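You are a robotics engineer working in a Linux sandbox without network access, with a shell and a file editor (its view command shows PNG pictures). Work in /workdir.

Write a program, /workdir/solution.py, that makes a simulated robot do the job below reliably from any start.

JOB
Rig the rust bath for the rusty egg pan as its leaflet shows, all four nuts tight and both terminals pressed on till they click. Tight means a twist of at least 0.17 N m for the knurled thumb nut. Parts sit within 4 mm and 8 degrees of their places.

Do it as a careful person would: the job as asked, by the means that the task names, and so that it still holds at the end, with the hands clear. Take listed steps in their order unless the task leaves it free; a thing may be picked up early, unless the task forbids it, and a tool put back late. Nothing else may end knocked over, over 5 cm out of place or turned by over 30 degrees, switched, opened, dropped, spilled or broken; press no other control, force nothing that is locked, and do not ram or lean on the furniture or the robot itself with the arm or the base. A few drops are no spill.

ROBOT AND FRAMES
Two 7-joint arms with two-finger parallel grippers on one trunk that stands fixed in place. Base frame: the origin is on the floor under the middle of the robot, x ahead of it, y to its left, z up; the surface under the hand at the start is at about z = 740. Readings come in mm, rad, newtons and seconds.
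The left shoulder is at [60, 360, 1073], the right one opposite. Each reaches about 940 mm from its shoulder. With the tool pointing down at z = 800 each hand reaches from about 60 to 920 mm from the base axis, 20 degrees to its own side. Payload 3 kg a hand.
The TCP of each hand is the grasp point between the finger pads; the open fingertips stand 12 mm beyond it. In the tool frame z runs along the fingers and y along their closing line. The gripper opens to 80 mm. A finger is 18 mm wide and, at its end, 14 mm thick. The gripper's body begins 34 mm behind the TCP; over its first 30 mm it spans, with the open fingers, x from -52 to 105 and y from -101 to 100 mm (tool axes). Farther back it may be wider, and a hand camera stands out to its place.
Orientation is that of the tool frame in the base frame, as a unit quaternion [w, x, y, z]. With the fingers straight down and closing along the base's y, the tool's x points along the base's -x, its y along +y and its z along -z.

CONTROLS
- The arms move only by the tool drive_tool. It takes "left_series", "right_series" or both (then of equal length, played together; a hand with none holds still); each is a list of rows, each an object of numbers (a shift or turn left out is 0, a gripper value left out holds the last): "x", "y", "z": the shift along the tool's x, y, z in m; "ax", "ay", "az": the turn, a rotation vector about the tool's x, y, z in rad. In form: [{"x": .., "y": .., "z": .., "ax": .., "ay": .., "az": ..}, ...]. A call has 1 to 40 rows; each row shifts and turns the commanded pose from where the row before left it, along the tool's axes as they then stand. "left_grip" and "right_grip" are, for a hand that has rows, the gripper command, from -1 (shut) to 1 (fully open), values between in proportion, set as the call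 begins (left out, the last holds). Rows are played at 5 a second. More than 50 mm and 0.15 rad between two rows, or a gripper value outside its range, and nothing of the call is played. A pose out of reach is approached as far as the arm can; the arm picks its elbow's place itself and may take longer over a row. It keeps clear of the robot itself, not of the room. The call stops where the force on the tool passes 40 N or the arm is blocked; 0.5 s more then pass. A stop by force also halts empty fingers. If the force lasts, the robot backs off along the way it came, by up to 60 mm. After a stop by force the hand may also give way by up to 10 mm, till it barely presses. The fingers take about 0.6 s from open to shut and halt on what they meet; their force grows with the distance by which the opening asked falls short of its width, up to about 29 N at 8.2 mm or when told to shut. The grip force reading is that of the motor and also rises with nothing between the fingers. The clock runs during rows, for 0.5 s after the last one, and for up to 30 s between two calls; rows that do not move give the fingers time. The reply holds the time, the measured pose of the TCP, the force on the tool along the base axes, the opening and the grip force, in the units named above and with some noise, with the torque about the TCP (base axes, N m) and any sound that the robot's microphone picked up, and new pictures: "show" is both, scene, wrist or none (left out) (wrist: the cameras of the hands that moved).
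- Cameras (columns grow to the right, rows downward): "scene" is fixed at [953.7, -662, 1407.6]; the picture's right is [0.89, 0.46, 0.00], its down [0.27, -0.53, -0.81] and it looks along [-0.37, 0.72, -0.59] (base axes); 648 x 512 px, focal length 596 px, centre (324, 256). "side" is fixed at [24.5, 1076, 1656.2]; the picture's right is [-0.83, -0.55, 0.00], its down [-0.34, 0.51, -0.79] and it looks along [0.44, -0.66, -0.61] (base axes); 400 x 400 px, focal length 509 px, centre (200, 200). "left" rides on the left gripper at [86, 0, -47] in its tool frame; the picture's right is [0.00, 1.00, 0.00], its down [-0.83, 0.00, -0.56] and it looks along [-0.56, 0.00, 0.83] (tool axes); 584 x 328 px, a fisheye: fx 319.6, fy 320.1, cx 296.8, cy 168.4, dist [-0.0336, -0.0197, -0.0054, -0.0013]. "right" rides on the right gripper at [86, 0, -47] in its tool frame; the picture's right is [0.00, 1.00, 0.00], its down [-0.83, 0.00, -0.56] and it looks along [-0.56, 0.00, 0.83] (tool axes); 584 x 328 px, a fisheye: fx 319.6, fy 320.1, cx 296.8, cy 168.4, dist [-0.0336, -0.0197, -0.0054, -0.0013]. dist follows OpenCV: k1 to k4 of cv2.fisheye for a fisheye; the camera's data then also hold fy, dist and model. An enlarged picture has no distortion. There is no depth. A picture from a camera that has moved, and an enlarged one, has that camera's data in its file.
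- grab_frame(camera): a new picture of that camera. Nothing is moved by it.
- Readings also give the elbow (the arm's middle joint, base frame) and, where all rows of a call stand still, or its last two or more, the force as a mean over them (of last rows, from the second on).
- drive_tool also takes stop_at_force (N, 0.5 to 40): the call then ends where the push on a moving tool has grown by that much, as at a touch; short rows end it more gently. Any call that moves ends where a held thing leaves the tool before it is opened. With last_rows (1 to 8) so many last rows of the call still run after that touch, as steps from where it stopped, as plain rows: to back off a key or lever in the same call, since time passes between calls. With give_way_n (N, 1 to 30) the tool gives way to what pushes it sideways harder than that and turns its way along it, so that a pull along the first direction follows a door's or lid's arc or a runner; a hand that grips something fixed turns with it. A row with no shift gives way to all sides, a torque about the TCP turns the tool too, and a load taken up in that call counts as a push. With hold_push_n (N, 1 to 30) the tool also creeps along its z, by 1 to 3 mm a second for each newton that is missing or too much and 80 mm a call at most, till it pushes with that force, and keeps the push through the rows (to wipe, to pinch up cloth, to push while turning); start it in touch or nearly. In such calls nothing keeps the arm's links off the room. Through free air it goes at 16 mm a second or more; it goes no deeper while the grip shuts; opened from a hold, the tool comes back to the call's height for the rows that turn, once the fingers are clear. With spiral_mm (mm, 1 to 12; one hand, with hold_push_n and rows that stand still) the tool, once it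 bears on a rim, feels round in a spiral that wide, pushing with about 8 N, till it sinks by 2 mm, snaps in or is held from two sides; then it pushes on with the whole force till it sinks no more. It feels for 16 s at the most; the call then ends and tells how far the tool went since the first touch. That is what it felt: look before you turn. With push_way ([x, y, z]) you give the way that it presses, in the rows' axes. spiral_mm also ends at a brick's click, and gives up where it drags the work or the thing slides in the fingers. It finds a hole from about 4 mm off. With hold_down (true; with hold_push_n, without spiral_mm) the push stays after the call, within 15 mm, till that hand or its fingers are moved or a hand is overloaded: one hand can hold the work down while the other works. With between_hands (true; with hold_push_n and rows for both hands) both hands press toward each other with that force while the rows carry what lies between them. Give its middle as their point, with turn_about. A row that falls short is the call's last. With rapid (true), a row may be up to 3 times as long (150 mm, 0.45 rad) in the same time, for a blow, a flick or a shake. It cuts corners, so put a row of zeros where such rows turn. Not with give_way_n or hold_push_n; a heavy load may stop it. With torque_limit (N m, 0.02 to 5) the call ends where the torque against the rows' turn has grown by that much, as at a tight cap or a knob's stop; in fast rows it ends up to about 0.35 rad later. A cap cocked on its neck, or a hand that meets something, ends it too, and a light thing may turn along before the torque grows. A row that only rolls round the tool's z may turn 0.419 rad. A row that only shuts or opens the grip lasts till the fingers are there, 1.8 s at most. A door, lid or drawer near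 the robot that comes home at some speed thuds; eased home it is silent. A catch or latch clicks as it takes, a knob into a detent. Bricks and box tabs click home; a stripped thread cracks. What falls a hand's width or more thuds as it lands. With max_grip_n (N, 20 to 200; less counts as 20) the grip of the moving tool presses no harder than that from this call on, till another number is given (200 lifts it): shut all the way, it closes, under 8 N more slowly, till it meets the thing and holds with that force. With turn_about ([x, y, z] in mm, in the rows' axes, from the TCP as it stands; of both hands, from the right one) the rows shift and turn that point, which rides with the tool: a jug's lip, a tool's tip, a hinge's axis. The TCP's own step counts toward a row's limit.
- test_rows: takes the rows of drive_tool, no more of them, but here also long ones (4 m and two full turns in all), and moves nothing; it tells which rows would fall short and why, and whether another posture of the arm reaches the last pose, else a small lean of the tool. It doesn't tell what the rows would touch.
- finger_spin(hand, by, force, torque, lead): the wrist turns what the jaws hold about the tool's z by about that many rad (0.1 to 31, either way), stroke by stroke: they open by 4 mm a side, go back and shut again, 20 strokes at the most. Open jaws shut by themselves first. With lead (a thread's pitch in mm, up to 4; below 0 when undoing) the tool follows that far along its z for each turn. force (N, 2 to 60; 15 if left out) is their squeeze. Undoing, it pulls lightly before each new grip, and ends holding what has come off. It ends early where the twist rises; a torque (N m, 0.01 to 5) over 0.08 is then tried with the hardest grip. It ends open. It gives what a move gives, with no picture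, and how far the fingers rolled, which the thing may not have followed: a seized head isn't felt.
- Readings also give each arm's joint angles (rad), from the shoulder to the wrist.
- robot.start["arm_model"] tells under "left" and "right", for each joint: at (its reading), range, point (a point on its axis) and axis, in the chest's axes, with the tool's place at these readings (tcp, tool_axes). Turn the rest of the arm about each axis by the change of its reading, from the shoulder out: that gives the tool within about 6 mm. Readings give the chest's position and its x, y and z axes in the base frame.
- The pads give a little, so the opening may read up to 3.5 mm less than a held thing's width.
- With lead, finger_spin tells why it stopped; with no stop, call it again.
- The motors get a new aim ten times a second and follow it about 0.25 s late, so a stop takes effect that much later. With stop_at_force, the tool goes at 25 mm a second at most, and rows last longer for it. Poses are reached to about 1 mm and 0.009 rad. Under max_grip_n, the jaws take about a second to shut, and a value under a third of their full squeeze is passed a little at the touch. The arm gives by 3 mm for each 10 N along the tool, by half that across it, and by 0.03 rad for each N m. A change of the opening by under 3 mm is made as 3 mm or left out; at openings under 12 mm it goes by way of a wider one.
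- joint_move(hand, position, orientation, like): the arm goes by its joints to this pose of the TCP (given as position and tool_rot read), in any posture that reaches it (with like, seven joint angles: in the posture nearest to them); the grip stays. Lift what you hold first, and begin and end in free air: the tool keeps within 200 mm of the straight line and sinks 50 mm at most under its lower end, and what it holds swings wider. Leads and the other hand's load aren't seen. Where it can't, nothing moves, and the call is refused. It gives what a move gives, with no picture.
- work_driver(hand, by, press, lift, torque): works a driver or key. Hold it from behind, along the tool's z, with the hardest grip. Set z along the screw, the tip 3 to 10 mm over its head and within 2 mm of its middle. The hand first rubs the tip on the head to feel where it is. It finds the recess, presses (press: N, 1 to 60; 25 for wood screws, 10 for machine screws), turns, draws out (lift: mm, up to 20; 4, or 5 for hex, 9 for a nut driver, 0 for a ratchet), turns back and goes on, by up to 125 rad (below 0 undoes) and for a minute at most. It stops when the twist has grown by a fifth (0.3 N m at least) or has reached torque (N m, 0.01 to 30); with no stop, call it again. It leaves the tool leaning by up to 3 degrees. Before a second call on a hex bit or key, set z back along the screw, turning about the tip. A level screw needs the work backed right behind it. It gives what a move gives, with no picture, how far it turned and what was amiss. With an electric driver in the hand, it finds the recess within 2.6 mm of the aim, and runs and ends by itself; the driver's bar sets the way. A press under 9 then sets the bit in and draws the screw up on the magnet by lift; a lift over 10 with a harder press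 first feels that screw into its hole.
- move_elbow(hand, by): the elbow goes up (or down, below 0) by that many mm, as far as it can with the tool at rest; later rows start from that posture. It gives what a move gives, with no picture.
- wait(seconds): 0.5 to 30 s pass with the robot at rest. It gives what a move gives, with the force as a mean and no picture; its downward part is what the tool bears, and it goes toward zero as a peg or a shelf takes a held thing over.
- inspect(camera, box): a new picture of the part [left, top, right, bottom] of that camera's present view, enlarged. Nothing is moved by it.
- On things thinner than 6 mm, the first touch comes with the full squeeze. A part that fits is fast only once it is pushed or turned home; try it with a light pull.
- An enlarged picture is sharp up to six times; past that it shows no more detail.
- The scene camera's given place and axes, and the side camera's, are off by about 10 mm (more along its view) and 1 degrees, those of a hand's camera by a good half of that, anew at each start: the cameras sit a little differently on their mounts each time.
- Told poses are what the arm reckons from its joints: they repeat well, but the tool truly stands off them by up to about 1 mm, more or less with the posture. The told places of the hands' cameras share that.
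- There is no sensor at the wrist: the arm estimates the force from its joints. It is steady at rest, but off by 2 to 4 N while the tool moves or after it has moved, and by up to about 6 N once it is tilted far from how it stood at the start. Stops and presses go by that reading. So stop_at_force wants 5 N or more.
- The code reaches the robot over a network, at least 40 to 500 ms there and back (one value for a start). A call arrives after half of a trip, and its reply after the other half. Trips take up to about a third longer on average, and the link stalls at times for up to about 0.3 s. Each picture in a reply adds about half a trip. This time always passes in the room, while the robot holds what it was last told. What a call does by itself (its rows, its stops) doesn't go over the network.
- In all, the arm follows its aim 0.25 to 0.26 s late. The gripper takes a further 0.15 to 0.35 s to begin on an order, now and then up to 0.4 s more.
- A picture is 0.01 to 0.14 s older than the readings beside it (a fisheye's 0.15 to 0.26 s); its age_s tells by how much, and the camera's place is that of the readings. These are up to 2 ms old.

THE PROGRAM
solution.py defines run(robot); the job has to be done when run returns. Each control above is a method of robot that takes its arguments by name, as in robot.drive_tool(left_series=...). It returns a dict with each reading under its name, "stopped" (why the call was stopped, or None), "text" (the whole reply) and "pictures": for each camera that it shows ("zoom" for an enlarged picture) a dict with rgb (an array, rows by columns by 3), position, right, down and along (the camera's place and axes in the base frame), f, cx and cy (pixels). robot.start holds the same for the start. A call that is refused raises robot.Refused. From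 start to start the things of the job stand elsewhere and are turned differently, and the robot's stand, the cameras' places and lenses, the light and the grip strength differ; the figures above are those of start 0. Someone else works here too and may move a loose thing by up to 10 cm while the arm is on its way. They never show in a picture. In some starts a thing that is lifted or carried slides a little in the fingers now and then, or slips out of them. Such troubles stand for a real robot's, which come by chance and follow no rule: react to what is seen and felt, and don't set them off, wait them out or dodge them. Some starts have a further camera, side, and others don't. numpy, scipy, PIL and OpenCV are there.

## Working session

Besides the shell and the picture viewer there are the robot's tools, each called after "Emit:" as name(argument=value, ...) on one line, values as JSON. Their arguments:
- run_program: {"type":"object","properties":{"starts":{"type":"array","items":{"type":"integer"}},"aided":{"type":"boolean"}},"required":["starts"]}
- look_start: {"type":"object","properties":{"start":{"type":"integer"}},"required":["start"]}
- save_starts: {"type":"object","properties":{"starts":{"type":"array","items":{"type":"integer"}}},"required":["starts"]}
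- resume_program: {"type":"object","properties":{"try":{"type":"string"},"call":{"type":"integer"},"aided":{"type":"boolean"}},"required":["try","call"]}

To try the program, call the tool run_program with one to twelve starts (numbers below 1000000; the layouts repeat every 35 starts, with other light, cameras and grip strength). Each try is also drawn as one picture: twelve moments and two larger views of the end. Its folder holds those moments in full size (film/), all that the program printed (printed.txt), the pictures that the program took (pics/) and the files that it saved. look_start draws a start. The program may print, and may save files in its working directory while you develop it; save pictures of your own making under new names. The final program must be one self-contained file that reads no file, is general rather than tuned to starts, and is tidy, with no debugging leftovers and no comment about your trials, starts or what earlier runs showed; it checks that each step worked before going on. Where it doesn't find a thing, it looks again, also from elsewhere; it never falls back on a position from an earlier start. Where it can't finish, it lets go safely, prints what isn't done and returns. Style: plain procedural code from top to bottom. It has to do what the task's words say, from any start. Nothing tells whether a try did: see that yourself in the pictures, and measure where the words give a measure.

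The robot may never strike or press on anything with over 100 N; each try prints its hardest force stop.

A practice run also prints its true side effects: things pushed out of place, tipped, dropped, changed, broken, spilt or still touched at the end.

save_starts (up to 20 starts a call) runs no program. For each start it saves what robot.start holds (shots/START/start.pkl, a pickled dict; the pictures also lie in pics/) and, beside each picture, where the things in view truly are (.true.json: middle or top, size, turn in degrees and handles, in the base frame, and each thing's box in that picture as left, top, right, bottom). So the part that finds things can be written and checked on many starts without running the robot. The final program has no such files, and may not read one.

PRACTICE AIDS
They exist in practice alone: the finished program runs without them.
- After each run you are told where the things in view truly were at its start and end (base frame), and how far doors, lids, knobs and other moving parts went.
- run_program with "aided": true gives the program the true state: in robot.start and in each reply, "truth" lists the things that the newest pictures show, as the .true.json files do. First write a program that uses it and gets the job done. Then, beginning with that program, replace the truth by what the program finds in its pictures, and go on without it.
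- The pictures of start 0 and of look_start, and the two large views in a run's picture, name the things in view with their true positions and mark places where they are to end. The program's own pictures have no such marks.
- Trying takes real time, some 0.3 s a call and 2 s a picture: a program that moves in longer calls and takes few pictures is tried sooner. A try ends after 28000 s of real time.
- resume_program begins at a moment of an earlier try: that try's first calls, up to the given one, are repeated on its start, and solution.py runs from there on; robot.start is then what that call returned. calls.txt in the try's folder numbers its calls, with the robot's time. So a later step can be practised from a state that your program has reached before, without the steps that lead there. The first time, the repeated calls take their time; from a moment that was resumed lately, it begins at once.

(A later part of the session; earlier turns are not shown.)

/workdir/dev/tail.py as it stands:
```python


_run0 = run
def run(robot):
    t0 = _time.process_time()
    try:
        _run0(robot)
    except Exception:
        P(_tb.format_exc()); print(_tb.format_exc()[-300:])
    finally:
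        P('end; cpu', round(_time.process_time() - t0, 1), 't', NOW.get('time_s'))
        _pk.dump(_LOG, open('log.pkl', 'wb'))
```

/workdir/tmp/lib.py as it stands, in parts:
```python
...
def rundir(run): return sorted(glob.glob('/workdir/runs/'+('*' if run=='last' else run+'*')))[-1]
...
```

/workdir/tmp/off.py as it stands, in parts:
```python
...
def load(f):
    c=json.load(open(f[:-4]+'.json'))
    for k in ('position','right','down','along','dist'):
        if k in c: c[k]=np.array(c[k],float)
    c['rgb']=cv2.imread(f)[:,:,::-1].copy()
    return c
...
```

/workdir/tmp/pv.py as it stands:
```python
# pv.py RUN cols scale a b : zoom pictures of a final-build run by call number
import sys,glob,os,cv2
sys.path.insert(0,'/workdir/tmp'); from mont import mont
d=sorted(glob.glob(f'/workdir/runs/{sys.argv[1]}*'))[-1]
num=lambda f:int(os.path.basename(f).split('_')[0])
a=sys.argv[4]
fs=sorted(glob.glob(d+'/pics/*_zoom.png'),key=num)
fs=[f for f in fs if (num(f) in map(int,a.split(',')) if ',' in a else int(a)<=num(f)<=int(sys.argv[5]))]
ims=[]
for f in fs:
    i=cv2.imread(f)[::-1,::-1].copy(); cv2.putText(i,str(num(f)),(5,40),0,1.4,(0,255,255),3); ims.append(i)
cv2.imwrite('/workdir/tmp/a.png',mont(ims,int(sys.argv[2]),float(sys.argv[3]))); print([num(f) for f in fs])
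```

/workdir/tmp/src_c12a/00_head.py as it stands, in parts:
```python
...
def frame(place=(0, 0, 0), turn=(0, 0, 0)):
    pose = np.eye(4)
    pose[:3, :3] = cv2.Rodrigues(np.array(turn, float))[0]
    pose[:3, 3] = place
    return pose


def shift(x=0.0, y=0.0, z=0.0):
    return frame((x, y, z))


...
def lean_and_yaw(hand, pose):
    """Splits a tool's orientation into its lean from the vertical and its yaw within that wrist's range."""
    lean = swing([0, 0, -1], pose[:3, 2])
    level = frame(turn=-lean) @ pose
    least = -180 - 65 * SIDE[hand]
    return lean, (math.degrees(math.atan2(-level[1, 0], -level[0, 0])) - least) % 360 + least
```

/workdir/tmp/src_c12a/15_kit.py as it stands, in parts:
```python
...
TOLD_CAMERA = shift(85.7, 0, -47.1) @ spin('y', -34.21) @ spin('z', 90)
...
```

View /workdir/runs/037_start310/film.png

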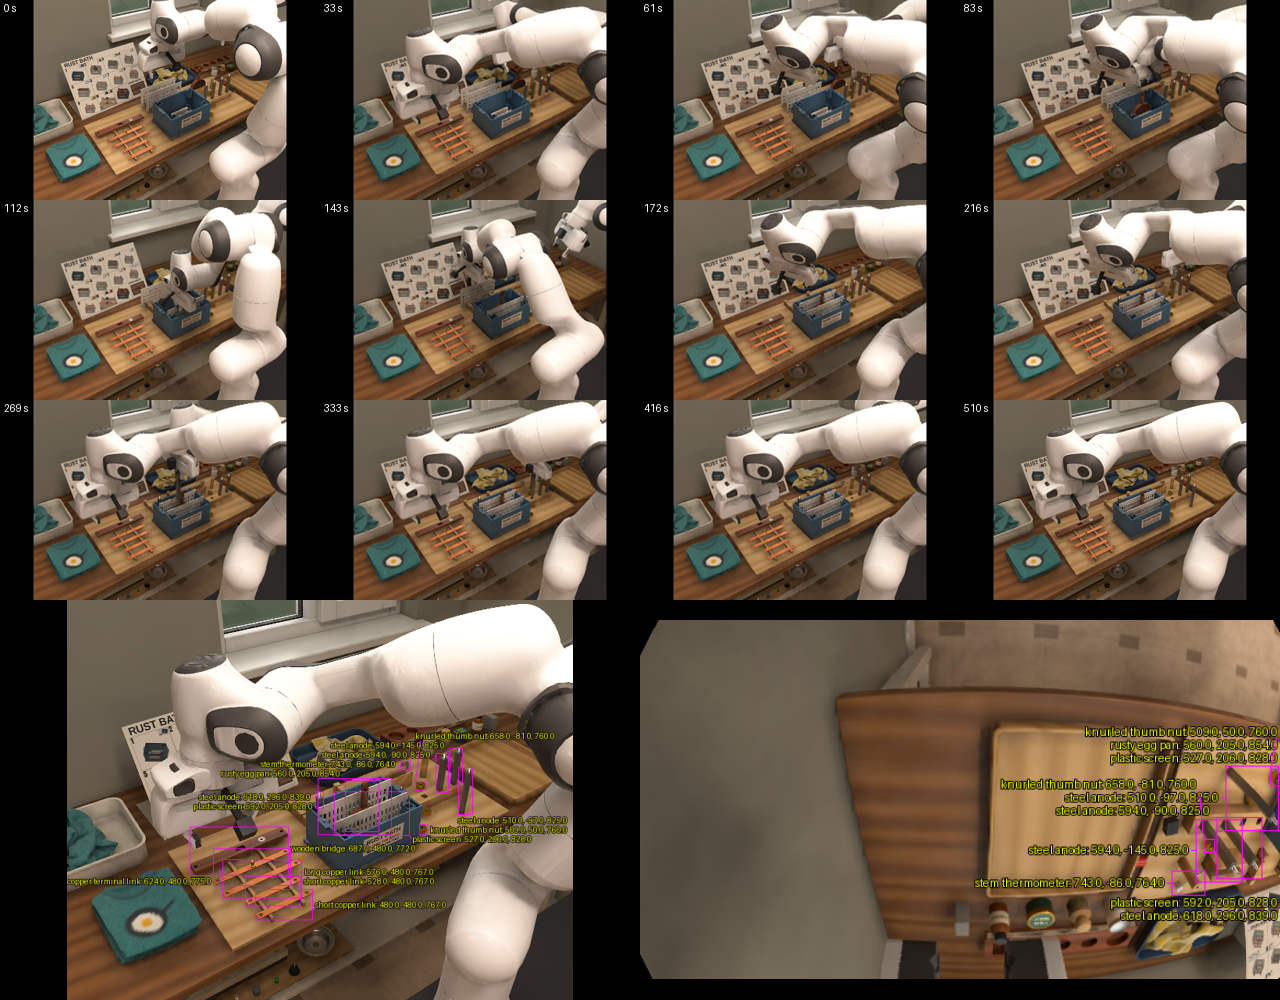

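```bash
cd /workdir; awk 'NR>=177' runs/037_start310/calls.txt | awk '{printf "%s:%s:%s ", $1,$2,substr($4,1,1)}'; echo; python3 - <<'E'
exec(open('/workdir/tmp/fv.py').read())
d=rundir('037_start310')
ns=sorted(int(os.path.basename(f).split('_')[0]) for f in glob.glob(d+'/pics/*_zoom.png'))
for n in ns:
    if n<150: continue
    p=json.load(open(f"{d}/pics/{n:03d}_zoom.json"))
    cam=frame(p['position']); cam[:3,:3]=Rotation.from_matrix(np.column_stack([p['right'],p['down'],p['along']])).as_matrix()
    T=inv(shift(560,205,752))@cam@inv(TOLD_CAMERA); l,y=lean_and_yaw('right',T)
    print(n,np.round(T[:3,3]),np.round(np.degrees(l)),round(y))
E
cat src/40_calibrate* | sed -n '/def find_tank/,$p'; cat dev/tail.py | head -5
```

```text
177:287.2:t 178:289.1:d 179:289.2:i 180:289.5:t 181:293.1:d 182:293.2:i 183:293.7:t 184:294.0:t 185:296.9:d 186:298.0:d 187:299.1:d 188:299.2:i 189:301.8:d 190:303.1:d 191:304.7:d 192:309.1:d 193:310.1:m 194:311.0:d 195:312.0:m 196:315.4:d 197:317.1:d 198:317.2:i 199:318.4:d 200:319.9:d 201:320.9:d 202:322.0:d 203:323.4:d 204:324.5:d 205:325.5:d 206:326.9:d 207:328.0:d 208:329.1:d 209:330.5:d 210:331.5:d 211:332.6:d 212:334.1:d 213:335.1:d 214:336.1:d 215:337.6:d 216:338.6:d 217:339.9:d 218:341.3:d 219:342.3:d 220:343.4:d 221:345.6:d 222:347.1:d 223:349.1:d 224:350.7:d 225:351.2:t 226:352.9:d 227:353.1:i 228:353.4:t 229:357.0:d 230:357.1:i 231:357.6:t 232:357.9:t 233:358.1:t 234:361.1:d 235:362.1:d 236:363.2:d 237:363.3:i 238:366.0:d 239:367.3:d 240:369.0:d 241:372.9:d 242:373.8:m 243:374.7:d 244:375.9:m 245:379.0:d 246:380.7:d 247:380.9:i 248:382.0:d 249:384.3:d 250:385.7:d 251:387.4:d 252:389.1:d 253:389.5:t 254:391.3:d 255:391.5:i 256:391.8:t 257:395.4:d 258:395.6:i 259:396.1:t 260:396.3:t 261:396.6:t 262:399.6:d 263:400.7:d 264:401.8:d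 265:401.9:i 266:404.6:d 267:405.8:d 268:407.5:d 269:411.8:d 270:412.8:d 271:416.2:d 272:417.9:d 273:418.0:i 274:419.2:d 275:421.4:d 276:422.9:d 277:424.6:d 278:426.2:d 279:426.6:t 280:428.8:d 281:428.9:i 282:429.2:t 283:432.8:d 284:432.9:i 285:433.4:t 286:433.8:t 287:434.0:t 288:436.5:d 289:437.6:d 290:438.6:d 291:438.8:i 292:441.3:d 293:442.6:d 294:444.2:d 295:448.8:d 296:450.1:m 297:451.0:d 298:452.1:m 299:455.8:d 300:457.5:d 301:457.6:i 302:458.8:d 303:460.2:d 304:461.3:d 305:462.3:d 306:463.6:d 307:464.7:d 308:465.8:d 309:467.2:d 310:468.2:d 311:469.3:d 312:470.8:d 313:471.9:d 314:472.9:d 315:474.3:d 316:475.4:d 317:476.4:d 318:477.8:d 319:478.9:d 320:480.1:d 321:481.6:d 322:482.7:d 323:483.8:d 324:485.1:d 325:486.2:d 326:487.2:d 327:488.7:d 328:489.8:d 329:490.9:d 330:492.4:d 331:493.4:d 332:494.4:d 333:495.9:d 334:496.9:d 335:497.3:t 336:499.8:d 337:501.3:d 338:504.1:d 339:505.4:d 340:507.0:d 341:510.3:d 
151 [ 60.  92. 195.] [-0. -1.  0.] 0
152 [-103. -223.  382.] [ 23. -10.   0.] 65
158 [  18. -241.  221.] [-0. 10.  0.] 0
161 [  36. -240.  160.] [ 0. -0.  0.] 1
170 [  35. -240.  165.] [-0. -1.  0.] 1
180 [  23. -263.  185.] [-0. -0.  0.] 60
183 [  15. -221.  185.] [-0. -0.  0.] -40
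190 [  36. -240.  160.] [-1.  0.  0.] 88
199 [  36. -239.  164.] [-0. -0.  0.] 89
211 [  22. -261.  185.] [-0. -0.  0.] 60
214 [  62. -247.  184.] [-0. -0.  0.] 160
221 [  36. -240.  160.] [-0. -0.  0.] 87
232 [  36. -239.  164.] [-0. -0.  0.] 87
263 [  21. -260.  184.] [0. 0. 0.] 60
266 [  61. -246.  184.] [0. 0. 0.] 160
273 [  36. -240.  160.] [0. 0. 0.] 86
284 [  36. -239.  164.] [ 0. -0.  0.] 86
292 [  22. -263.  184.] [-0. -0.  0.] 60
296 [  62. -249.  184.] [-0.  0.  0.] 160
303 [  36. -240.  160.] [-0.  0.  0.] 85
312 [  34. -239.  164.] [ 0. -0.  0.] 85
320 [  14. -257.  185.] [-0. -0.  0.] 40
323 [  56. -257.  184.] [-0. -0.  0.] 140
331 [  36. -241.  160.] [-0. -0.  0.] 81
341 [  36. -239.  164.] [-0. -0.  0.] 82
def find_tank(robot):
    LINK.update(robot=robot, lens={hand: make_view(robot.start['pictures'][hand]) for hand in OTHER})
    NOW.update({key: value for key, value in robot.start.items() if key != 'pictures'})
    AIM.update({hand: told_pose(hand) for hand in OTHER})
    pictures = robot.start['pictures']
    for _ in range(2):
        for candidate in tank_candidates(pictures):
            BASE.update(left=candidate, right=candidate)
            MOUNT.update(left=np.eye(4), right=np.eye(4))
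            park('right')
            found = calibrate('left')
            park('left')
            BASE['right'] = BASE['left']
            if found and calibrate('right'):
                return
        pictures = {camera: call('grab_frame', camera=camera)['pictures'][camera] for camera in pictures}
    raise Trouble('the tank was not found')


def follow_tank(hand):
    """Looks whether the tank has been pushed. What is seated on it goes along."""
    old, views = PARTS['tank']['pose'], []
    for yaw, pitch in ((30, -20), (100, -10)):
        approach(hand, old @ viewpoint((0, 0, 80), 400, -SIDE[hand] * yaw, pitch))
        views.append(among(look(hand), 'tank'))
    grid = [old @ shift(x, y) @ spin('z', turn) for x in range(-96, 97, 8) for y in range(-96, 97, 8) for turn in range(-16, 17, 4)]
    fits = []
    for guess in [old] + likeliest_tank(views, grid, 5)[:3]:
        guess, _ = fit_pose([dict(view, cue=blueness(view)) for view in views], joined(TANK_BODY, TANK_FOOT), guess,
                            (5, 5, 0, 0, 0, 0.04), (10, 7, 5, 3, 2))
        fits.append(fit_pose(views, TANK, guess, (2, 2, 0, 0, 0, 0.02), (4, 3, 2, 1.5, 1, 1)))
    new, quality = max(fits, key=lambda fit: fit[1])
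    if quality > 0.45 and apart(TANK, old, new) > 1.5:
        for name, part in PARTS.items():
            if part['done'] and name not in ('racks', 'clutter', 'post'):
                part['pose'] = new @ inv(old) @ part['pose']


_run0 = run
def run(robot):
    t0 = _time.process_time()
```

```bash
cd /workdir; awk 'NR>=168 && NR<=204' runs/037_start305/calls.txt | awk '{printf "%s:%s:%s ", $1,$2,substr($4,1,1)}'; echo; python3 tmp/pv.py 037_start305 4 0.66 208,211,221,226,229,232,236,240,244,247,276,281
```

```text
168:260.5:i 169:261.9:d 170:263.5:d 171:263.6:i 172:263.8:i 173:264.2:t 174:267.5:d 175:267.7:t 176:271.0:d 177:271.1:i 178:275.0:d 179:276.3:d 180:276.4:i 181:278.9:d 182:280.6:d 183:282.0:d 184:283.6:d 185:285.0:d 186:286.4:d 187:286.6:t 188:290.1:d 189:290.2:i 190:294.1:d 191:294.3:t 192:296.7:d 193:296.8:i 194:297.1:t 195:300.6:d 196:300.7:i 197:306.3:t 198:308.8:d 199:308.9:i 200:309.2:t 201:312.8:d 202:312.9:i 203:322.7:t 204:327.2:d 
[208, 211, 221, 226, 229, 232, 236, 240, 244, 247, 276, 281]
```

View /workdir/tmp/a.png

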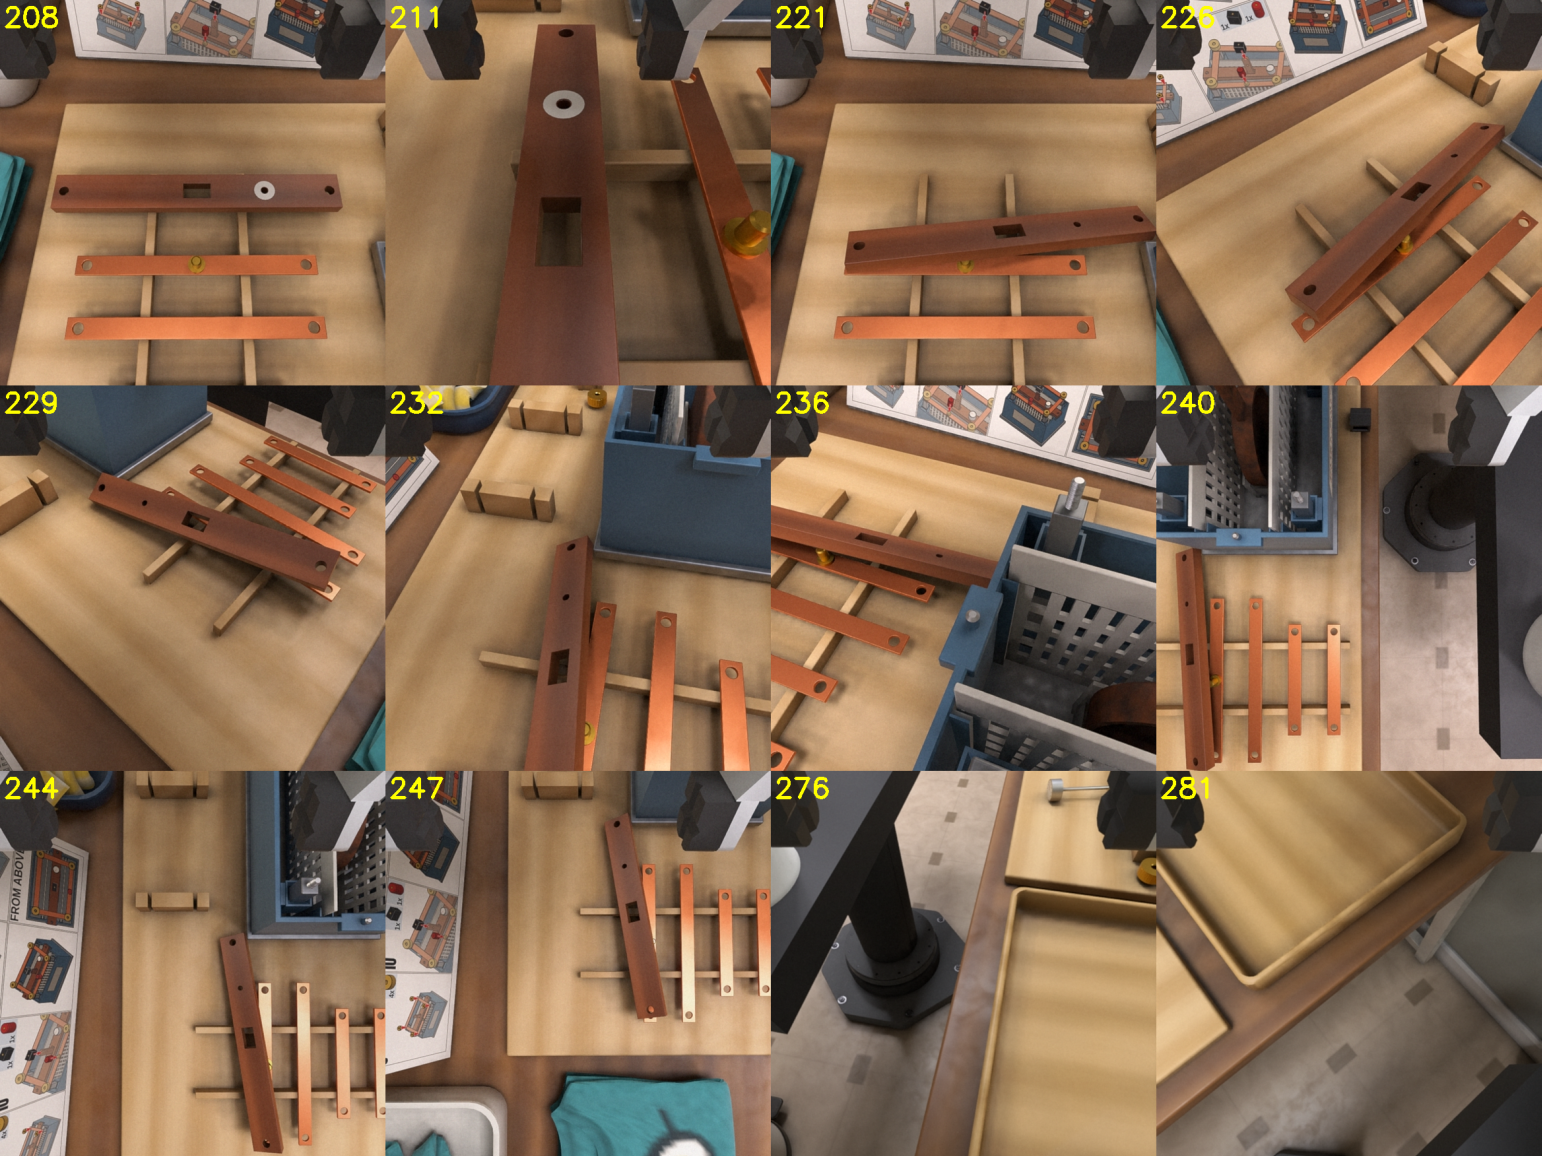

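```bash
cd /workdir; grep -n "restore(" dev/*.py | head -5; cat > solution.py <<'E'
def run(robot):
    print(robot.start.get('text'))
    print(list(robot.start))
E
awk 'NR>=146 && NR<=177' runs/037_start310/calls.txt | awk '{printf "%s:%s:%s ", $1,$2,substr($4,1,1)}'
```

```text
dev/e3.py:2:    restore(robot)
dev/e5.py:4:    restore(robot)
dev/e6.py:2:    restore(robot)
dev/e7.py:2:    restore(robot)
dev/e8.py:2:    restore(robot)
146:240.6:d 147:242.3:d 148:245.8:d 149:246.1:t 150:248.7:d 151:248.8:i 152:249.2:t 153:252.8:d 154:252.9:i 155:253.4:t 156:253.7:t 157:258.0:d 158:259.1:d 159:260.1:d 160:260.3:i 161:262.9:d 162:263.9:d 163:265.4:d 164:269.2:d 165:270.1:d 166:273.2:d 167:274.9:d 168:275.0:i 169:276.2:d 170:277.6:d 171:278.7:d 172:279.8:d 173:282.0:d 174:283.4:d 175:285.1:d 176:286.8:d 177:287.2:t 
```

Emit:
resume_program(try="037_start310", call=164)

```text
start 310: the program ran to its end; ended at 269 s after 0 calls; force stops 0; side effects: rb anode1 is still touched; picture: runs/038_start310/film.png
truly, at the start (base frame, mm): plastic screen middle [708.0, 205.0, 814.0], turned -90.0 degrees; plastic screen middle [763.0, 205.0, 814.0], turned -90.0 degrees; steel anode middle [595.0, 20.0, 825.0], turned -90.0 degrees; steel anode middle [595.0, -35.0, 825.0], turned -90.0 degrees; steel anode middle [595.0, -90.0, 825.0], turned -90.0 degrees; steel anode middle [595.0, -145.0, 825.0], turned -90.0 degrees; rusty egg pan middle [700.0, -20.0, 840.0], turned -90.0 degrees; wooden bridge middle [687.0, 480.0, 772.0], turned -90.0 degrees; short copper link middle [480.0, 480.0, 767.0], turned -90.0 degrees; short copper link middle [528.0, 480.0, 767.0], turned -90.0 degrees; long copper link middle [576.0, 480.0, 767.0], turned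 -90.0 degrees; copper terminal link middle [624.0, 480.0, 775.0], turned -90.0 degrees; stem thermometer middle [743.0, -85.0, 764.0], turned 35.0 degrees; knurled thumb nut middle [510.0, 50.0, 760.0], turned 74.0 degrees; knurled thumb nut middle [740.0, -17.0, 760.0], turned 86.0 degrees; knurled thumb nut middle [659.0, -81.0, 760.0], turned 159.0 degrees
truly, at the end (base frame, mm): plastic screen middle [527.0, 206.0, 828.0], turned -90.0 degrees; plastic screen middle [593.0, 206.0, 828.0], turned -90.0 degrees; steel anode middle [618.0, 296.0, 839.0], turned -90.0 degrees; steel anode middle [507.0, 274.0, 1028.0], turned -90.0 degrees; steel anode middle [595.0, -90.0, 825.0], turned -90.0 degrees; steel anode middle [595.0, -145.0, 825.0], turned -90.0 degrees; rusty egg pan middle [561.0, 205.0, 854.0], turned -90.0 degrees; wooden bridge middle [687.0, 480.0, 772.0], turned -90.0 degrees; short copper link middle [480.0, 480.0, 767.0], turned -90.0 degrees; short copper link middle [528.0, 480.0, 767.0], turned -90.0 degrees; long copper link middle [576.0, 480.0, 767.0], turned -90.0 degrees; copper terminal link middle [624.0, 480.0, 775.0], turned -90.0 degrees; stem thermometer middle [743.0, -85.0, 764.0], turned 35.0 degrees; knurled thumb nut middle [510.0, 50.0, 760.0], turned 74.0 degrees; knurled thumb nut middle [740.0, -17.0, 760.0], turned 86.0 degrees; knurled thumb nut middle [659.0, -81.0, 760.0], turned 159.0 degrees
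time_s: 269.2
left_position: [400.8, 630.2, 1099.5]
left_tool_rot: [-0.001, 0.003, 1.0, 0.002]
left_ft_force: [-0.4, -0.2, 0.5]
left_wrist_torque: [0.03, -0.21, -0.01]
left_gripper_width: 79.7
left_finger_force: 0.0
left_joint angles: [-0.524, -0.368, -0.133, 2.381, -0.058, 1.124, -0.628]
left_elbow: [21.9, 351.1, 1397.0]
right_position: [507.3, 272.7, 1079.6]
right_tool_rot: [0.0, -0.705, 0.709, -0.001]
right_ft_force: [-2.0, -1.2, -3.0]
right_wrist_torque: [0.35, -0.02, 0.04]
right_gripper_width: 14.1
right_finger_force: 43.8
right_joint angles: [0.883, 1.03, 0.264, 0.452, -0.23, 1.672, -0.567]
right_elbow: [240.9, -105.1, 1167.9]
right hand out of reach, approached as far as the arm can: row 13 (row 13: the arm is stretched; short by 22.0 mm and 0.0 rad)
right joints allow a turn about the tool's z of: [2.618, -3.142]
chest position: [0.1, 0.0, 1073.2]
chest axes: [[1.0, 0.0, -0.0001], [0.0, 1.0, -0.0001], [0.0001, 0.0001, 1.0]]
['stopped', 'text', 'time_s', 'left_position', 'left_tool_rot', 'left_ft_force', 'left_wrist_torque', 'left_gripper_width', 'left_finger_force', 'left_joint angles', 'left_elbow', 'right_position', 'right_tool_rot', 'right_ft_force', 'right_wrist_torque', 'right_gripper_width', 'right_finger_force', 'right_joint angles', 'right_elbow', 'right hand out of reach, approached as far as the arm can', "right joints allow a turn about the tool's z of", 'chest position', 'chest axes', 'pictures', 'arm_model']
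```

Emit:
resume_program(try="037_start305", call=184)

```text
start 305: the program ran to its end; ended at 284 s after 0 calls; force stops 1, the hardest at 67 N; side effects: none; picture: runs/039_start305/film.png
truly, at the start (base frame, mm): plastic screen middle [608.0, 105.0, 814.0], turned -90.0 degrees; plastic screen middle [663.0, 105.0, 814.0], turned -90.0 degrees; steel anode middle [495.0, -80.0, 825.0], turned -90.0 degrees; steel anode middle [495.0, -135.0, 825.0], turned -90.0 degrees; steel anode middle [495.0, -190.0, 825.0], turned -90.0 degrees; steel anode middle [495.0, -245.0, 825.0], turned -90.0 degrees; rusty egg pan middle [600.0, -120.0, 840.0], turned -90.0 degrees; wooden bridge middle [587.0, 380.0, 772.0], turned -90.0 degrees; short copper link middle [380.0, 380.0, 767.0], turned -90.0 degrees; short copper link middle [428.0, 380.0, 767.0], turned -90.0 degrees; long copper link middle [476.0, 380.0, 767.0], turned -90.0 degrees; copper terminal link middle [524.0, 380.0, 775.0], turned -90.0 degrees; stem thermometer middle [419.0, -157.0, 764.0], turned -76.0 degrees; knurled thumb nut middle [489.0, -293.0, 760.0], turned 39.0 degrees; knurled thumb nut middle [584.0, -35.0, 760.0], turned 119.0 degrees; knurled thumb nut middle [462.0, -162.0, 760.0], turned -102.0 degrees
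truly, at the end (base frame, mm): plastic screen middle [427.0, 106.0, 828.0], turned -90.0 degrees; plastic screen middle [494.0, 105.0, 828.0], turned -90.0 degrees; steel anode middle [518.0, 195.0, 839.0], turned -90.0 degrees; steel anode middle [402.0, 195.0, 839.0], turned -90.0 degrees; steel anode middle [518.0, 15.0, 839.0], turned -90.0 degrees; steel anode middle [402.0, 15.0, 839.0], turned -90.0 degrees; rusty egg pan middle [460.0, 105.0, 854.0], turned -90.0 degrees; wooden bridge middle [545.0, 345.0, 780.0], turned -82.0 degrees; short copper link middle [380.0, 380.0, 767.0], turned -90.0 degrees; short copper link middle [428.0, 380.0, 767.0], turned -90.0 degrees; long copper link middle [476.0, 380.0, 767.0], turned -90.0 degrees; copper terminal link middle [524.0, 380.0, 775.0], turned -90.0 degrees; stem thermometer middle [420.0, -159.0, 764.0], turned -75.0 degrees; knurled thumb nut middle [489.0, -293.0, 760.0], turned 39.0 degrees; knurled thumb nut middle [584.0, -35.0, 760.0], turned 119.0 degrees; knurled thumb nut middle [462.0, -162.0, 760.0], turned -102.0 degrees
time_s: 283.6
left_position: [585.3, 335.1, 979.7]
left_tool_rot: [-0.001, 0.707, 0.707, 0.0]
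left_ft_force: [1.4, -0.1, -0.4]
left_wrist_torque: [0.17, 0.17, 0.07]
left_gripper_width: 0.0
left_finger_force: 30.7
left_joint angles: [-0.471, 0.059, 0.522, 2.257, -0.042, 0.834, -1.492]
left_elbow: [159.1, 364.2, 1384.2]
right_position: [356.6, -116.8, 1134.0]
right_tool_rot: [0.182, -0.525, 0.823, 0.117]
right_ft_force: [2.8, -1.2, 0.6]
right_wrist_torque: [0.11, 0.41, 0.05]
right_gripper_width: 80.0
right_finger_force: 0.1
right_joint angles: [0.562, -0.777, 0.051, 2.719, 0.34, 0.845, -0.712]
right_elbow: [-79.8, -443.1, 1356.1]
left joints allow a turn about the tool's z of: [2.094, -3.491]
chest position: [0.2, 0.2, 1073.0]
chest axes: [[1.0, 0.0, -0.0001], [0.0, 1.0, -0.0002], [0.0001, 0.0002, 1.0]]
stops so far: 1, the hardest at 67 N
stopped in row 5 (left hand): the held thing left the tool; the commanded pose is now the measured one
['stopped', 'text', 'time_s', 'left_position', 'left_tool_rot', 'left_ft_force', 'left_wrist_torque', 'left_gripper_width', 'left_finger_force', 'left_joint angles', 'left_elbow', 'right_position', 'right_tool_rot', 'right_ft_force', 'right_wrist_torque', 'right_gripper_width', 'right_finger_force', 'right_joint angles', 'right_elbow', "left joints allow a turn about the tool's z of", 'chest position', 'chest axes', 'stops so far', 'stopped in row 5 (left hand)', 'pictures', 'arm_model']
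```

```bash
cd /workdir; cat > solution.py <<'E'
def run(robot):
    print('\n'.join(l for l in robot.start.get('text').split('\n') if not l.startswith(('chest','left_wrist','right_wrist','left_finger','right_finger')) and 'allow' not in l))
E
awk 'NR<=173' runs/037_start305/calls.txt | awk '{printf "%s:%s:%s ", $1,$2,substr($4,1,1)}'; echo; echo; awk 'NR<=175' runs/037_start308/calls.txt | awk '{printf "%s:%s:%s ", $1,$2,substr($4,1,1)}'
```

```text
1:3.3:d 2:5.0:d 3:5.2:i 4:8.4:d 5:8.5:i 6:11.8:d 7:11.9:i 8:15.1:d 9:15.2:i 10:26.1:d 11:30.5:d 12:30.6:i 13:33.9:d 14:34.0:i 15:37.3:d 16:37.4:i 17:40.6:d 18:40.7:i 19:47.4:t 20:50.8:d 21:52.0:m 22:52.2:t 23:56.6:d 24:56.7:i 25:58.6:d 26:58.8:i 27:61.3:d 28:62.5:d 29:64.1:d 30:67.7:d 31:67.8:i 32:67.9:i 33:70.3:d 34:73.7:d 35:75.1:d 36:75.2:i 37:75.4:i 38:77.2:d 39:78.9:d 40:79.0:i 41:79.1:i 42:79.5:t 43:82.8:d 44:83.1:t 45:86.4:d 46:86.5:i 47:90.3:d 48:91.3:d 49:91.4:i 50:93.9:d 51:95.1:d 52:96.8:d 53:100.1:d 54:101.2:m 55:101.3:i 56:101.5:i 57:102.9:d 58:108.7:d 59:110.3:d 60:110.4:i 61:110.6:i 62:112.8:d 63:114.4:d 64:114.5:i 65:114.7:i 66:115.1:t 67:119.0:d 68:119.1:i 69:122.9:d 70:124.3:m 71:125.3:d 72:125.4:i 73:127.9:d 74:129.1:d 75:130.7:d 76:133.6:d 77:133.8:i 78:133.9:i 79:135.3:d 80:141.1:d 81:142.8:d 82:142.9:i 83:143.0:i 84:144.8:d 85:146.4:d 86:146.6:i 87:146.7:i 88:147.1:t 89:149.4:d 90:149.7:t 91:153.0:d 92:153.1:i 93:155.0:d 94:156.1:d 95:156.2:i 96:158.6:d 97:159.8:d 98:161.5:d 99:165.4:d 100:165.5:i 101:165.7:i 102:167.7:d 103:173.5:d 104:174.9:d 105:175.0:i 106:175.2:i 107:177.3:d 108:178.9:d 109:179.0:i 110:179.2:i 111:179.6:t 112:182.2:d 113:182.3:i 114:184.3:d 115:185.3:d 116:185.4:i 117:187.9:d 118:189.1:d 119:190.5:d 120:194.7:d 121:194.8:i 122:194.9:i 123:196.9:d 124:202.8:d 125:204.4:d 126:204.5:i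 127:204.6:i 128:206.8:d 129:208.4:d 130:208.5:i 131:208.6:i 132:209.0:t 133:212.1:d 134:212.2:i 135:213.7:d 136:214.7:d 137:214.8:i 138:217.3:d 139:218.4:d 140:219.8:d 141:222.9:d 142:223.1:i 143:223.2:i 144:225.2:d 145:231.0:d 146:232.7:d 147:232.8:i 148:232.9:i 149:235.2:d 150:236.9:d 151:237.0:i 152:237.1:i 153:237.5:t 154:239.6:d 155:239.7:i 156:241.7:d 157:241.8:i 158:244.3:d 159:245.5:d 160:247.1:d 161:250.6:d 162:250.8:i 163:250.9:i 164:252.9:d 165:258.7:d 166:260.3:d 167:260.4:i 168:260.5:i 169:261.9:d 170:263.5:d 171:263.6:i 172:263.8:i 173:264.2:t 

1:3.7:d 2:5.5:d 3:5.7:i 4:9.0:d 5:9.2:i 6:12.6:d 7:12.8:i 8:16.1:d 9:16.2:i 10:26.9:d 11:31.3:d 12:31.5:i 13:34.8:d 14:35.0:i 15:38.5:d 16:38.6:i 17:41.9:d 18:42.1:i 19:48.9:t 20:52.3:d 21:52.6:t 22:57.0:d 23:57.1:i 24:59.2:d 25:59.4:i 26:62.0:d 27:63.3:d 28:64.9:d 29:68.5:d 30:68.7:i 31:69.0:i 32:71.3:d 33:74.8:d 34:76.3:d 35:76.5:i 36:76.7:i 37:79.1:d 38:80.9:d 39:81.1:i 40:81.3:i 41:81.9:t 42:85.2:d 43:85.5:t 44:89.1:d 45:89.2:i 46:93.2:d 47:94.2:d 48:94.4:i 49:97.0:d 50:98.3:d 51:99.7:d 52:103.1:d 53:103.3:i 54:103.6:i 55:105.1:d 56:111.0:d 57:112.6:d 58:112.8:i 59:113.0:i 60:115.0:d 61:116.6:d 62:116.8:i 63:117.1:i 64:117.5:t 65:121.5:d 66:121.7:i 67:125.6:d 68:126.7:d 69:126.9:i 70:129.5:d 71:130.7:d 72:132.4:d 73:135.4:d 74:135.6:i 75:135.9:i 76:138.1:d 77:143.9:d 78:145.6:d 79:145.8:i 80:146.0:i 81:147.9:d 82:149.6:d 83:149.8:i 84:150.1:i 85:150.5:t 86:152.9:d 87:153.2:t 88:156.6:d 89:156.7:i 90:158.7:d 91:159.8:d 92:160.0:i 93:162.6:d 94:163.8:d 95:165.5:d 96:169.5:d 97:169.7:i 98:170.0:i 99:172.1:d 100:178.0:d 101:179.6:d 102:179.8:i 103:180.1:i 104:182.0:d 105:183.7:d 106:183.8:i 107:184.1:i 108:184.6:t 109:187.3:d 110:187.5:i 111:189.5:d 112:190.6:d 113:190.8:i 114:193.3:d 115:194.6:d 116:196.0:d 117:197.2:d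 118:198.7:d 119:199.0:t 120:200.8:d 121:201.0:i 122:203.0:d 123:204.1:d 124:204.3:i 125:206.9:d 126:208.2:d 127:209.6:d 128:213.8:d 129:214.0:i 130:214.3:i 131:215.8:d 132:221.7:d 133:223.3:d 134:223.5:i 135:223.8:i 136:226.0:d 137:227.7:d 138:227.8:i 139:228.1:i 140:228.6:t 141:231.9:d 142:232.1:i 143:233.6:d 144:234.7:d 145:234.9:i 146:237.5:d 147:239.0:d 148:240.4:d 149:243.6:d 150:243.8:i 151:244.1:i 152:246.2:d 153:252.0:d 154:253.5:d 155:253.7:i 156:253.9:i 157:255.8:d 158:257.5:d 159:257.7:i 160:257.9:i 161:258.4:t 162:260.6:d 163:260.7:i 164:262.8:d 165:262.9:i 166:265.5:d 167:266.8:d 168:268.5:d 169:272.1:d 170:272.3:i 171:272.5:i 172:274.0:d 173:279.9:d 174:281.6:d 175:281.7:i 
```

Emit:
resume_program(try="037_start305", call=183)

```text
start 305: the program ran to its end; ended at 282 s after 0 calls; force stops 1, the hardest at 67 N; side effects: rb bridge is still touched; picture: runs/040_start305/film.png
truly, at the start (base frame, mm): plastic screen middle [608.0, 105.0, 814.0], turned -90.0 degrees; plastic screen middle [663.0, 105.0, 814.0], turned -90.0 degrees; steel anode middle [495.0, -80.0, 825.0], turned -90.0 degrees; steel anode middle [495.0, -135.0, 825.0], turned -90.0 degrees; steel anode middle [495.0, -190.0, 825.0], turned -90.0 degrees; steel anode middle [495.0, -245.0, 825.0], turned -90.0 degrees; rusty egg pan middle [600.0, -120.0, 840.0], turned -90.0 degrees; wooden bridge middle [587.0, 380.0, 772.0], turned -90.0 degrees; short copper link middle [380.0, 380.0, 767.0], turned -90.0 degrees; short copper link middle [428.0, 380.0, 767.0], turned -90.0 degrees; long copper link middle [476.0, 380.0, 767.0], turned -90.0 degrees; copper terminal link middle [524.0, 380.0, 775.0], turned -90.0 degrees; stem thermometer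 middle [419.0, -157.0, 764.0], turned -76.0 degrees; knurled thumb nut middle [489.0, -293.0, 760.0], turned 39.0 degrees; knurled thumb nut middle [584.0, -35.0, 760.0], turned 119.0 degrees; knurled thumb nut middle [462.0, -162.0, 760.0], turned -102.0 degrees
truly, at the end (base frame, mm): plastic screen middle [427.0, 106.0, 828.0], turned -90.0 degrees; plastic screen middle [494.0, 105.0, 828.0], turned -90.0 degrees; steel anode middle [518.0, 195.0, 839.0], turned -90.0 degrees; steel anode middle [402.0, 195.0, 839.0], turned -90.0 degrees; steel anode middle [518.0, 15.0, 839.0], turned -90.0 degrees; steel anode middle [402.0, 15.0, 839.0], turned -90.0 degrees; rusty egg pan middle [460.0, 105.0, 854.0], turned -90.0 degrees; wooden bridge middle [586.0, 381.0, 817.0], turned -90.0 degrees; short copper link middle [380.0, 380.0, 767.0], turned -90.0 degrees; short copper link middle [428.0, 380.0, 767.0], turned -90.0 degrees; long copper link middle [476.0, 380.0, 767.0], turned -90.0 degrees; copper terminal link middle [524.0, 380.0, 775.0], turned -90.0 degrees; stem thermometer middle [420.0, -159.0, 764.0], turned -75.0 degrees; knurled thumb nut middle [489.0, -293.0, 760.0], turned 39.0 degrees; knurled thumb nut middle [584.0, -35.0, 760.0], turned 119.0 degrees; knurled thumb nut middle [462.0, -162.0, 760.0], turned -102.0 degrees
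time_s: 282.0
left_position: [586.0, 335.1, 826.3]
left_tool_rot: [-0.001, 0.707, 0.708, 0.0]
left_ft_force: [1.8, 1.0, -2.2]
left_gripper_width: 31.3
left_joint angles: [-0.382, 0.403, 0.4, 2.292, -0.33, 0.499, -1.288]
left_elbow: [252.1, 403.2, 1334.2]
right_position: [356.6, -116.9, 1134.1]
right_tool_rot: [0.182, -0.525, 0.823, 0.117]
right_ft_force: [1.9, -1.3, 1.4]
right_gripper_width: 80.0
right_joint angles: [0.562, -0.777, 0.051, 2.719, 0.34, 0.845, -0.712]
right_elbow: [-79.8, -443.1, 1356.1]
stops so far: 1, the hardest at 67 N
```

Emit:
resume_program(try="037_start305", call=111)

```text
start 305: the program ran to its end; ended at 180 s after 0 calls; force stops 0; side effects: none; picture: runs/041_start305/film.png
truly, at the start (base frame, mm): plastic screen middle [608.0, 105.0, 814.0], turned -90.0 degrees; plastic screen middle [663.0, 105.0, 814.0], turned -90.0 degrees; steel anode middle [495.0, -80.0, 825.0], turned -90.0 degrees; steel anode middle [495.0, -135.0, 825.0], turned -90.0 degrees; steel anode middle [495.0, -190.0, 825.0], turned -90.0 degrees; steel anode middle [495.0, -245.0, 825.0], turned -90.0 degrees; rusty egg pan middle [600.0, -120.0, 840.0], turned -90.0 degrees; wooden bridge middle [587.0, 380.0, 772.0], turned -90.0 degrees; short copper link middle [380.0, 380.0, 767.0], turned -90.0 degrees; short copper link middle [428.0, 380.0, 767.0], turned -90.0 degrees; long copper link middle [476.0, 380.0, 767.0], turned -90.0 degrees; copper terminal link middle [524.0, 380.0, 775.0], turned -90.0 degrees; stem thermometer middle [419.0, -157.0, 764.0], turned -76.0 degrees; knurled thumb nut middle [489.0, -293.0, 760.0], turned 39.0 degrees; knurled thumb nut middle [584.0, -35.0, 760.0], turned 119.0 degrees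; knurled thumb nut middle [462.0, -162.0, 760.0], turned -102.0 degrees
truly, at the end (base frame, mm): plastic screen middle [427.0, 106.0, 828.0], turned -90.0 degrees; plastic screen middle [494.0, 105.0, 828.0], turned -90.0 degrees; steel anode middle [518.0, 195.0, 839.0], turned -90.0 degrees; steel anode middle [495.0, -135.0, 825.0], turned -90.0 degrees; steel anode middle [495.0, -190.0, 825.0], turned -90.0 degrees; steel anode middle [495.0, -245.0, 825.0], turned -90.0 degrees; rusty egg pan middle [460.0, 105.0, 854.0], turned -90.0 degrees; wooden bridge middle [587.0, 380.0, 772.0], turned -90.0 degrees; short copper link middle [380.0, 380.0, 767.0], turned -90.0 degrees; short copper link middle [428.0, 380.0, 767.0], turned -90.0 degrees; long copper link middle [476.0, 380.0, 767.0], turned -90.0 degrees; copper terminal link middle [524.0, 380.0, 775.0], turned -90.0 degrees; stem thermometer middle [420.0, -159.0, 764.0], turned -75.0 degrees; knurled thumb nut middle [489.0, -293.0, 760.0], turned 39.0 degrees; knurled thumb nut middle [584.0, -35.0, 760.0], turned 119.0 degrees; knurled thumb nut middle [462.0, -162.0, 760.0], turned -102.0 degrees
every row is in reach
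```

```bash
cd /workdir; for s in 308 301 306; do python3 - $s <<'E'
import sys
L=[l.split() for l in open(f'/workdir/runs/037_start{sys.argv[1]}/calls.txt')]
t=[float(l[1]) for l in L]
print(sys.argv[1],' '.join(f"{l[0]}{l[3][0]}{t[i]-t[i-1]:.1f}" for i,l in enumerate(L) if 160<=i<200))
E
done; python3 - <<'E'
L=[l.split() for l in open(f'/workdir/runs/037_start305/calls.txt')]
t=[float(l[1]) for l in L]
print(' '.join(f"{l[0]}{l[3][0]}{t[i]-t[i-1]:.1f}" for i,l in enumerate(L) if 110<=i<186))
E
```

```text
308 161t0.5 162d2.2 163i0.1 164d2.1 165i0.1 166d2.6 167d1.3 168d1.7 169d3.6 170i0.2 171i0.2 172d1.5 173d5.9 174d1.7 175i0.1 176i0.3 177d1.9 178d1.7 179i0.1 180i0.3 181t0.5 182d3.4 183t0.3 184d3.4 185i0.1 186d4.0 187d1.3 188i0.2 189d2.6 190d1.8 191d1.4 192d3.8 193i0.2 194i0.3 195d2.4 196d4.9 197d1.6 198i0.2 199i0.3 200d1.8
301 161d2.0 162d5.7 163d1.6 164i0.0 165i0.1 166d1.7 167d1.6 168i0.0 169i0.1 170t0.3 171d3.3 172t0.3 173d3.2 174i0.1 175d3.8 176d1.1 177i0.1 178d2.4 179d1.9 180d1.3 181d3.7 182i0.1 183i0.0 184d2.3 185d4.7 186d2.1 187i0.1 188i0.1 189d1.5 190d1.5 191i0.1 192i0.1 193d4.2 194t0.1 195d2.5 196i0.0 197t0.2 198d3.5 199i0.1 200d3.3
306 161d2.0 162d5.8 163d1.4 164i0.1 165i0.1 166d1.8 167d1.5 168i0.1 169i0.1 170t0.4 171d3.3 172t0.2 173d3.3 174i0.0 175d3.9 176d1.2 177i0.1 178d2.4 179d1.5 180d1.4 181d3.7 182i0.1 183i0.1 184d1.4 185d4.8 186d1.6 187i0.1 188i0.1 189d2.1 190d1.6 191i0.1 192i0.1 193d4.5 194t0.2 195d2.7 196i0.1 197t0.2 198d3.5 199i0.1 200d4.0
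111t0.4 112d2.6 113i0.1 114d2.0 115d1.0 116i0.1 117d2.5 118d1.2 119d1.4 120d4.2 121i0.1 122i0.1 123d2.0 124d5.9 125d1.6 126i0.1 127i0.1 128d2.2 129d1.6 130i0.1 131i0.1 132t0.4 133d3.1 134i0.1 135d1.5 136d1.0 137i0.1 138d2.5 139d1.1 140d1.4 141d3.1 142i0.2 143i0.1 144d2.0 145d5.8 146d1.7 147i0.1 148i0.1 149d2.3 150d1.7 151i0.1 152i0.1 153t0.4 154d2.1 155i0.1 156d2.0 157i0.1 158d2.5 159d1.2 160d1.6 161d3.5 162i0.2 163i0.1 164d2.0 165d5.8 166d1.6 167i0.1 168i0.1 169d1.4 170d1.6 171i0.1 172i0.2 173t0.4 174d3.3 175t0.2 176d3.3 177i0.1 178d3.9 179d1.3 180i0.1 181d2.5 182d1.7 183d1.4 184d1.6 185d1.4 186d1.4
```

Emit:
resume_program(try="037_start305", call=176)

```text
start 305: the program ran to its end; ended at 271 s after 0 calls; force stops 1, the hardest at 67 N; side effects: none; picture: runs/042_start305/film.png
truly, at the start (base frame, mm): plastic screen middle [608.0, 105.0, 814.0], turned -90.0 degrees; plastic screen middle [663.0, 105.0, 814.0], turned -90.0 degrees; steel anode middle [495.0, -80.0, 825.0], turned -90.0 degrees; steel anode middle [495.0, -135.0, 825.0], turned -90.0 degrees; steel anode middle [495.0, -190.0, 825.0], turned -90.0 degrees; steel anode middle [495.0, -245.0, 825.0], turned -90.0 degrees; rusty egg pan middle [600.0, -120.0, 840.0], turned -90.0 degrees; wooden bridge middle [587.0, 380.0, 772.0], turned -90.0 degrees; short copper link middle [380.0, 380.0, 767.0], turned -90.0 degrees; short copper link middle [428.0, 380.0, 767.0], turned -90.0 degrees; long copper link middle [476.0, 380.0, 767.0], turned -90.0 degrees; copper terminal link middle [524.0, 380.0, 775.0], turned -90.0 degrees; stem thermometer middle [419.0, -157.0, 764.0], turned -76.0 degrees; knurled thumb nut middle [489.0, -293.0, 760.0], turned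 39.0 degrees; knurled thumb nut middle [584.0, -35.0, 760.0], turned 119.0 degrees; knurled thumb nut middle [462.0, -162.0, 760.0], turned -102.0 degrees
truly, at the end (base frame, mm): plastic screen middle [427.0, 106.0, 828.0], turned -90.0 degrees; plastic screen middle [494.0, 105.0, 828.0], turned -90.0 degrees; steel anode middle [518.0, 195.0, 839.0], turned -90.0 degrees; steel anode middle [402.0, 195.0, 839.0], turned -90.0 degrees; steel anode middle [518.0, 15.0, 839.0], turned -90.0 degrees; steel anode middle [402.0, 15.0, 839.0], turned -90.0 degrees; rusty egg pan middle [460.0, 105.0, 854.0], turned -90.0 degrees; wooden bridge middle [587.0, 380.0, 772.0], turned -90.0 degrees; short copper link middle [380.0, 380.0, 767.0], turned -90.0 degrees; short copper link middle [428.0, 380.0, 767.0], turned -90.0 degrees; long copper link middle [476.0, 380.0, 767.0], turned -90.0 degrees; copper terminal link middle [524.0, 380.0, 775.0], turned -90.0 degrees; stem thermometer middle [420.0, -159.0, 764.0], turned -75.0 degrees; knurled thumb nut middle [489.0, -293.0, 760.0], turned 39.0 degrees; knurled thumb nut middle [584.0, -35.0, 760.0], turned 119.0 degrees; knurled thumb nut middle [462.0, -162.0, 760.0], turned -102.0 degrees
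time_s: 271.1
left_position: [544.1, 380.0, 973.5]
left_tool_rot: [-0.089, 0.0, 0.996, 0.001]
left_ft_force: [0.3, 0.8, -0.5]
left_gripper_width: 80.0
left_joint angles: [-0.368, 0.033, 0.332, 2.265, -0.023, 1.021, -0.023]
left_elbow: [152.1, 367.2, 1386.2]
right_position: [356.6, -116.6, 1134.4]
right_tool_rot: [0.18, -0.524, 0.824, 0.116]
right_ft_force: [0.9, -1.2, 0.3]
right_gripper_width: 80.0
right_joint angles: [0.557, -0.773, 0.054, 2.714, 0.342, 0.85, -0.71]
right_elbow: [-79.8, -442.1, 1357.1]
stops so far: 1, the hardest at 67 N
```

Emit:
resume_program(try="037_start305", call=146)

```text
start 305: the program ran to its end; ended at 233 s after 0 calls; force stops 1, the hardest at 67 N; side effects: rb anode2 is still touched; picture: runs/043_start305/film.png
truly, at the start (base frame, mm): plastic screen middle [608.0, 105.0, 814.0], turned -90.0 degrees; plastic screen middle [663.0, 105.0, 814.0], turned -90.0 degrees; steel anode middle [495.0, -80.0, 825.0], turned -90.0 degrees; steel anode middle [495.0, -135.0, 825.0], turned -90.0 degrees; steel anode middle [495.0, -190.0, 825.0], turned -90.0 degrees; steel anode middle [495.0, -245.0, 825.0], turned -90.0 degrees; rusty egg pan middle [600.0, -120.0, 840.0], turned -90.0 degrees; wooden bridge middle [587.0, 380.0, 772.0], turned -90.0 degrees; short copper link middle [380.0, 380.0, 767.0], turned -90.0 degrees; short copper link middle [428.0, 380.0, 767.0], turned -90.0 degrees; long copper link middle [476.0, 380.0, 767.0], turned -90.0 degrees; copper terminal link middle [524.0, 380.0, 775.0], turned -90.0 degrees; stem thermometer middle [419.0, -157.0, 764.0], turned -76.0 degrees; knurled thumb nut middle [489.0, -293.0, 760.0], turned 39.0 degrees; knurled thumb nut middle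 [584.0, -35.0, 760.0], turned 119.0 degrees; knurled thumb nut middle [462.0, -162.0, 760.0], turned -102.0 degrees
truly, at the end (base frame, mm): plastic screen middle [427.0, 106.0, 828.0], turned -90.0 degrees; plastic screen middle [494.0, 105.0, 828.0], turned -90.0 degrees; steel anode middle [518.0, 195.0, 839.0], turned -90.0 degrees; steel anode middle [402.0, 195.0, 839.0], turned -90.0 degrees; steel anode middle [519.0, 16.0, 839.0], turned -90.0 degrees; steel anode middle [495.0, -245.0, 825.0], turned -90.0 degrees; rusty egg pan middle [460.0, 105.0, 854.0], turned -90.0 degrees; wooden bridge middle [587.0, 380.0, 772.0], turned -90.0 degrees; short copper link middle [380.0, 380.0, 767.0], turned -90.0 degrees; short copper link middle [428.0, 380.0, 767.0], turned -90.0 degrees; long copper link middle [476.0, 380.0, 767.0], turned -90.0 degrees; copper terminal link middle [524.0, 380.0, 775.0], turned -90.0 degrees; stem thermometer middle [420.0, -159.0, 764.0], turned -75.0 degrees; knurled thumb nut middle [489.0, -293.0, 760.0], turned 39.0 degrees; knurled thumb nut middle [584.0, -35.0, 760.0], turned 119.0 degrees; knurled thumb nut middle [462.0, -162.0, 760.0], turned -102.0 degrees
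time_s: 232.7
left_position: [356.1, 327.6, 1134.1]
left_tool_rot: [0.181, 0.526, 0.823, -0.116]
left_ft_force: [0.8, -0.1, -0.6]
left_gripper_width: 80.0
left_joint angles: [-0.096, -0.981, -0.028, 2.77, 0.412, 1.236, -1.365]
left_elbow: [-155.9, 341.2, 1317.2]
right_position: [517.7, 16.9, 892.3]
right_tool_rot: [0.005, -0.001, 1.0, 0.0]
right_ft_force: [0.9, -0.3, 3.2]
right_gripper_width: 13.8
right_joint angles: [0.374, 0.391, 0.323, 2.063, -0.195, 0.709, 0.822]
right_elbow: [230.2, -265.1, 1335.1]
stops so far: 1, the hardest at 67 N
```

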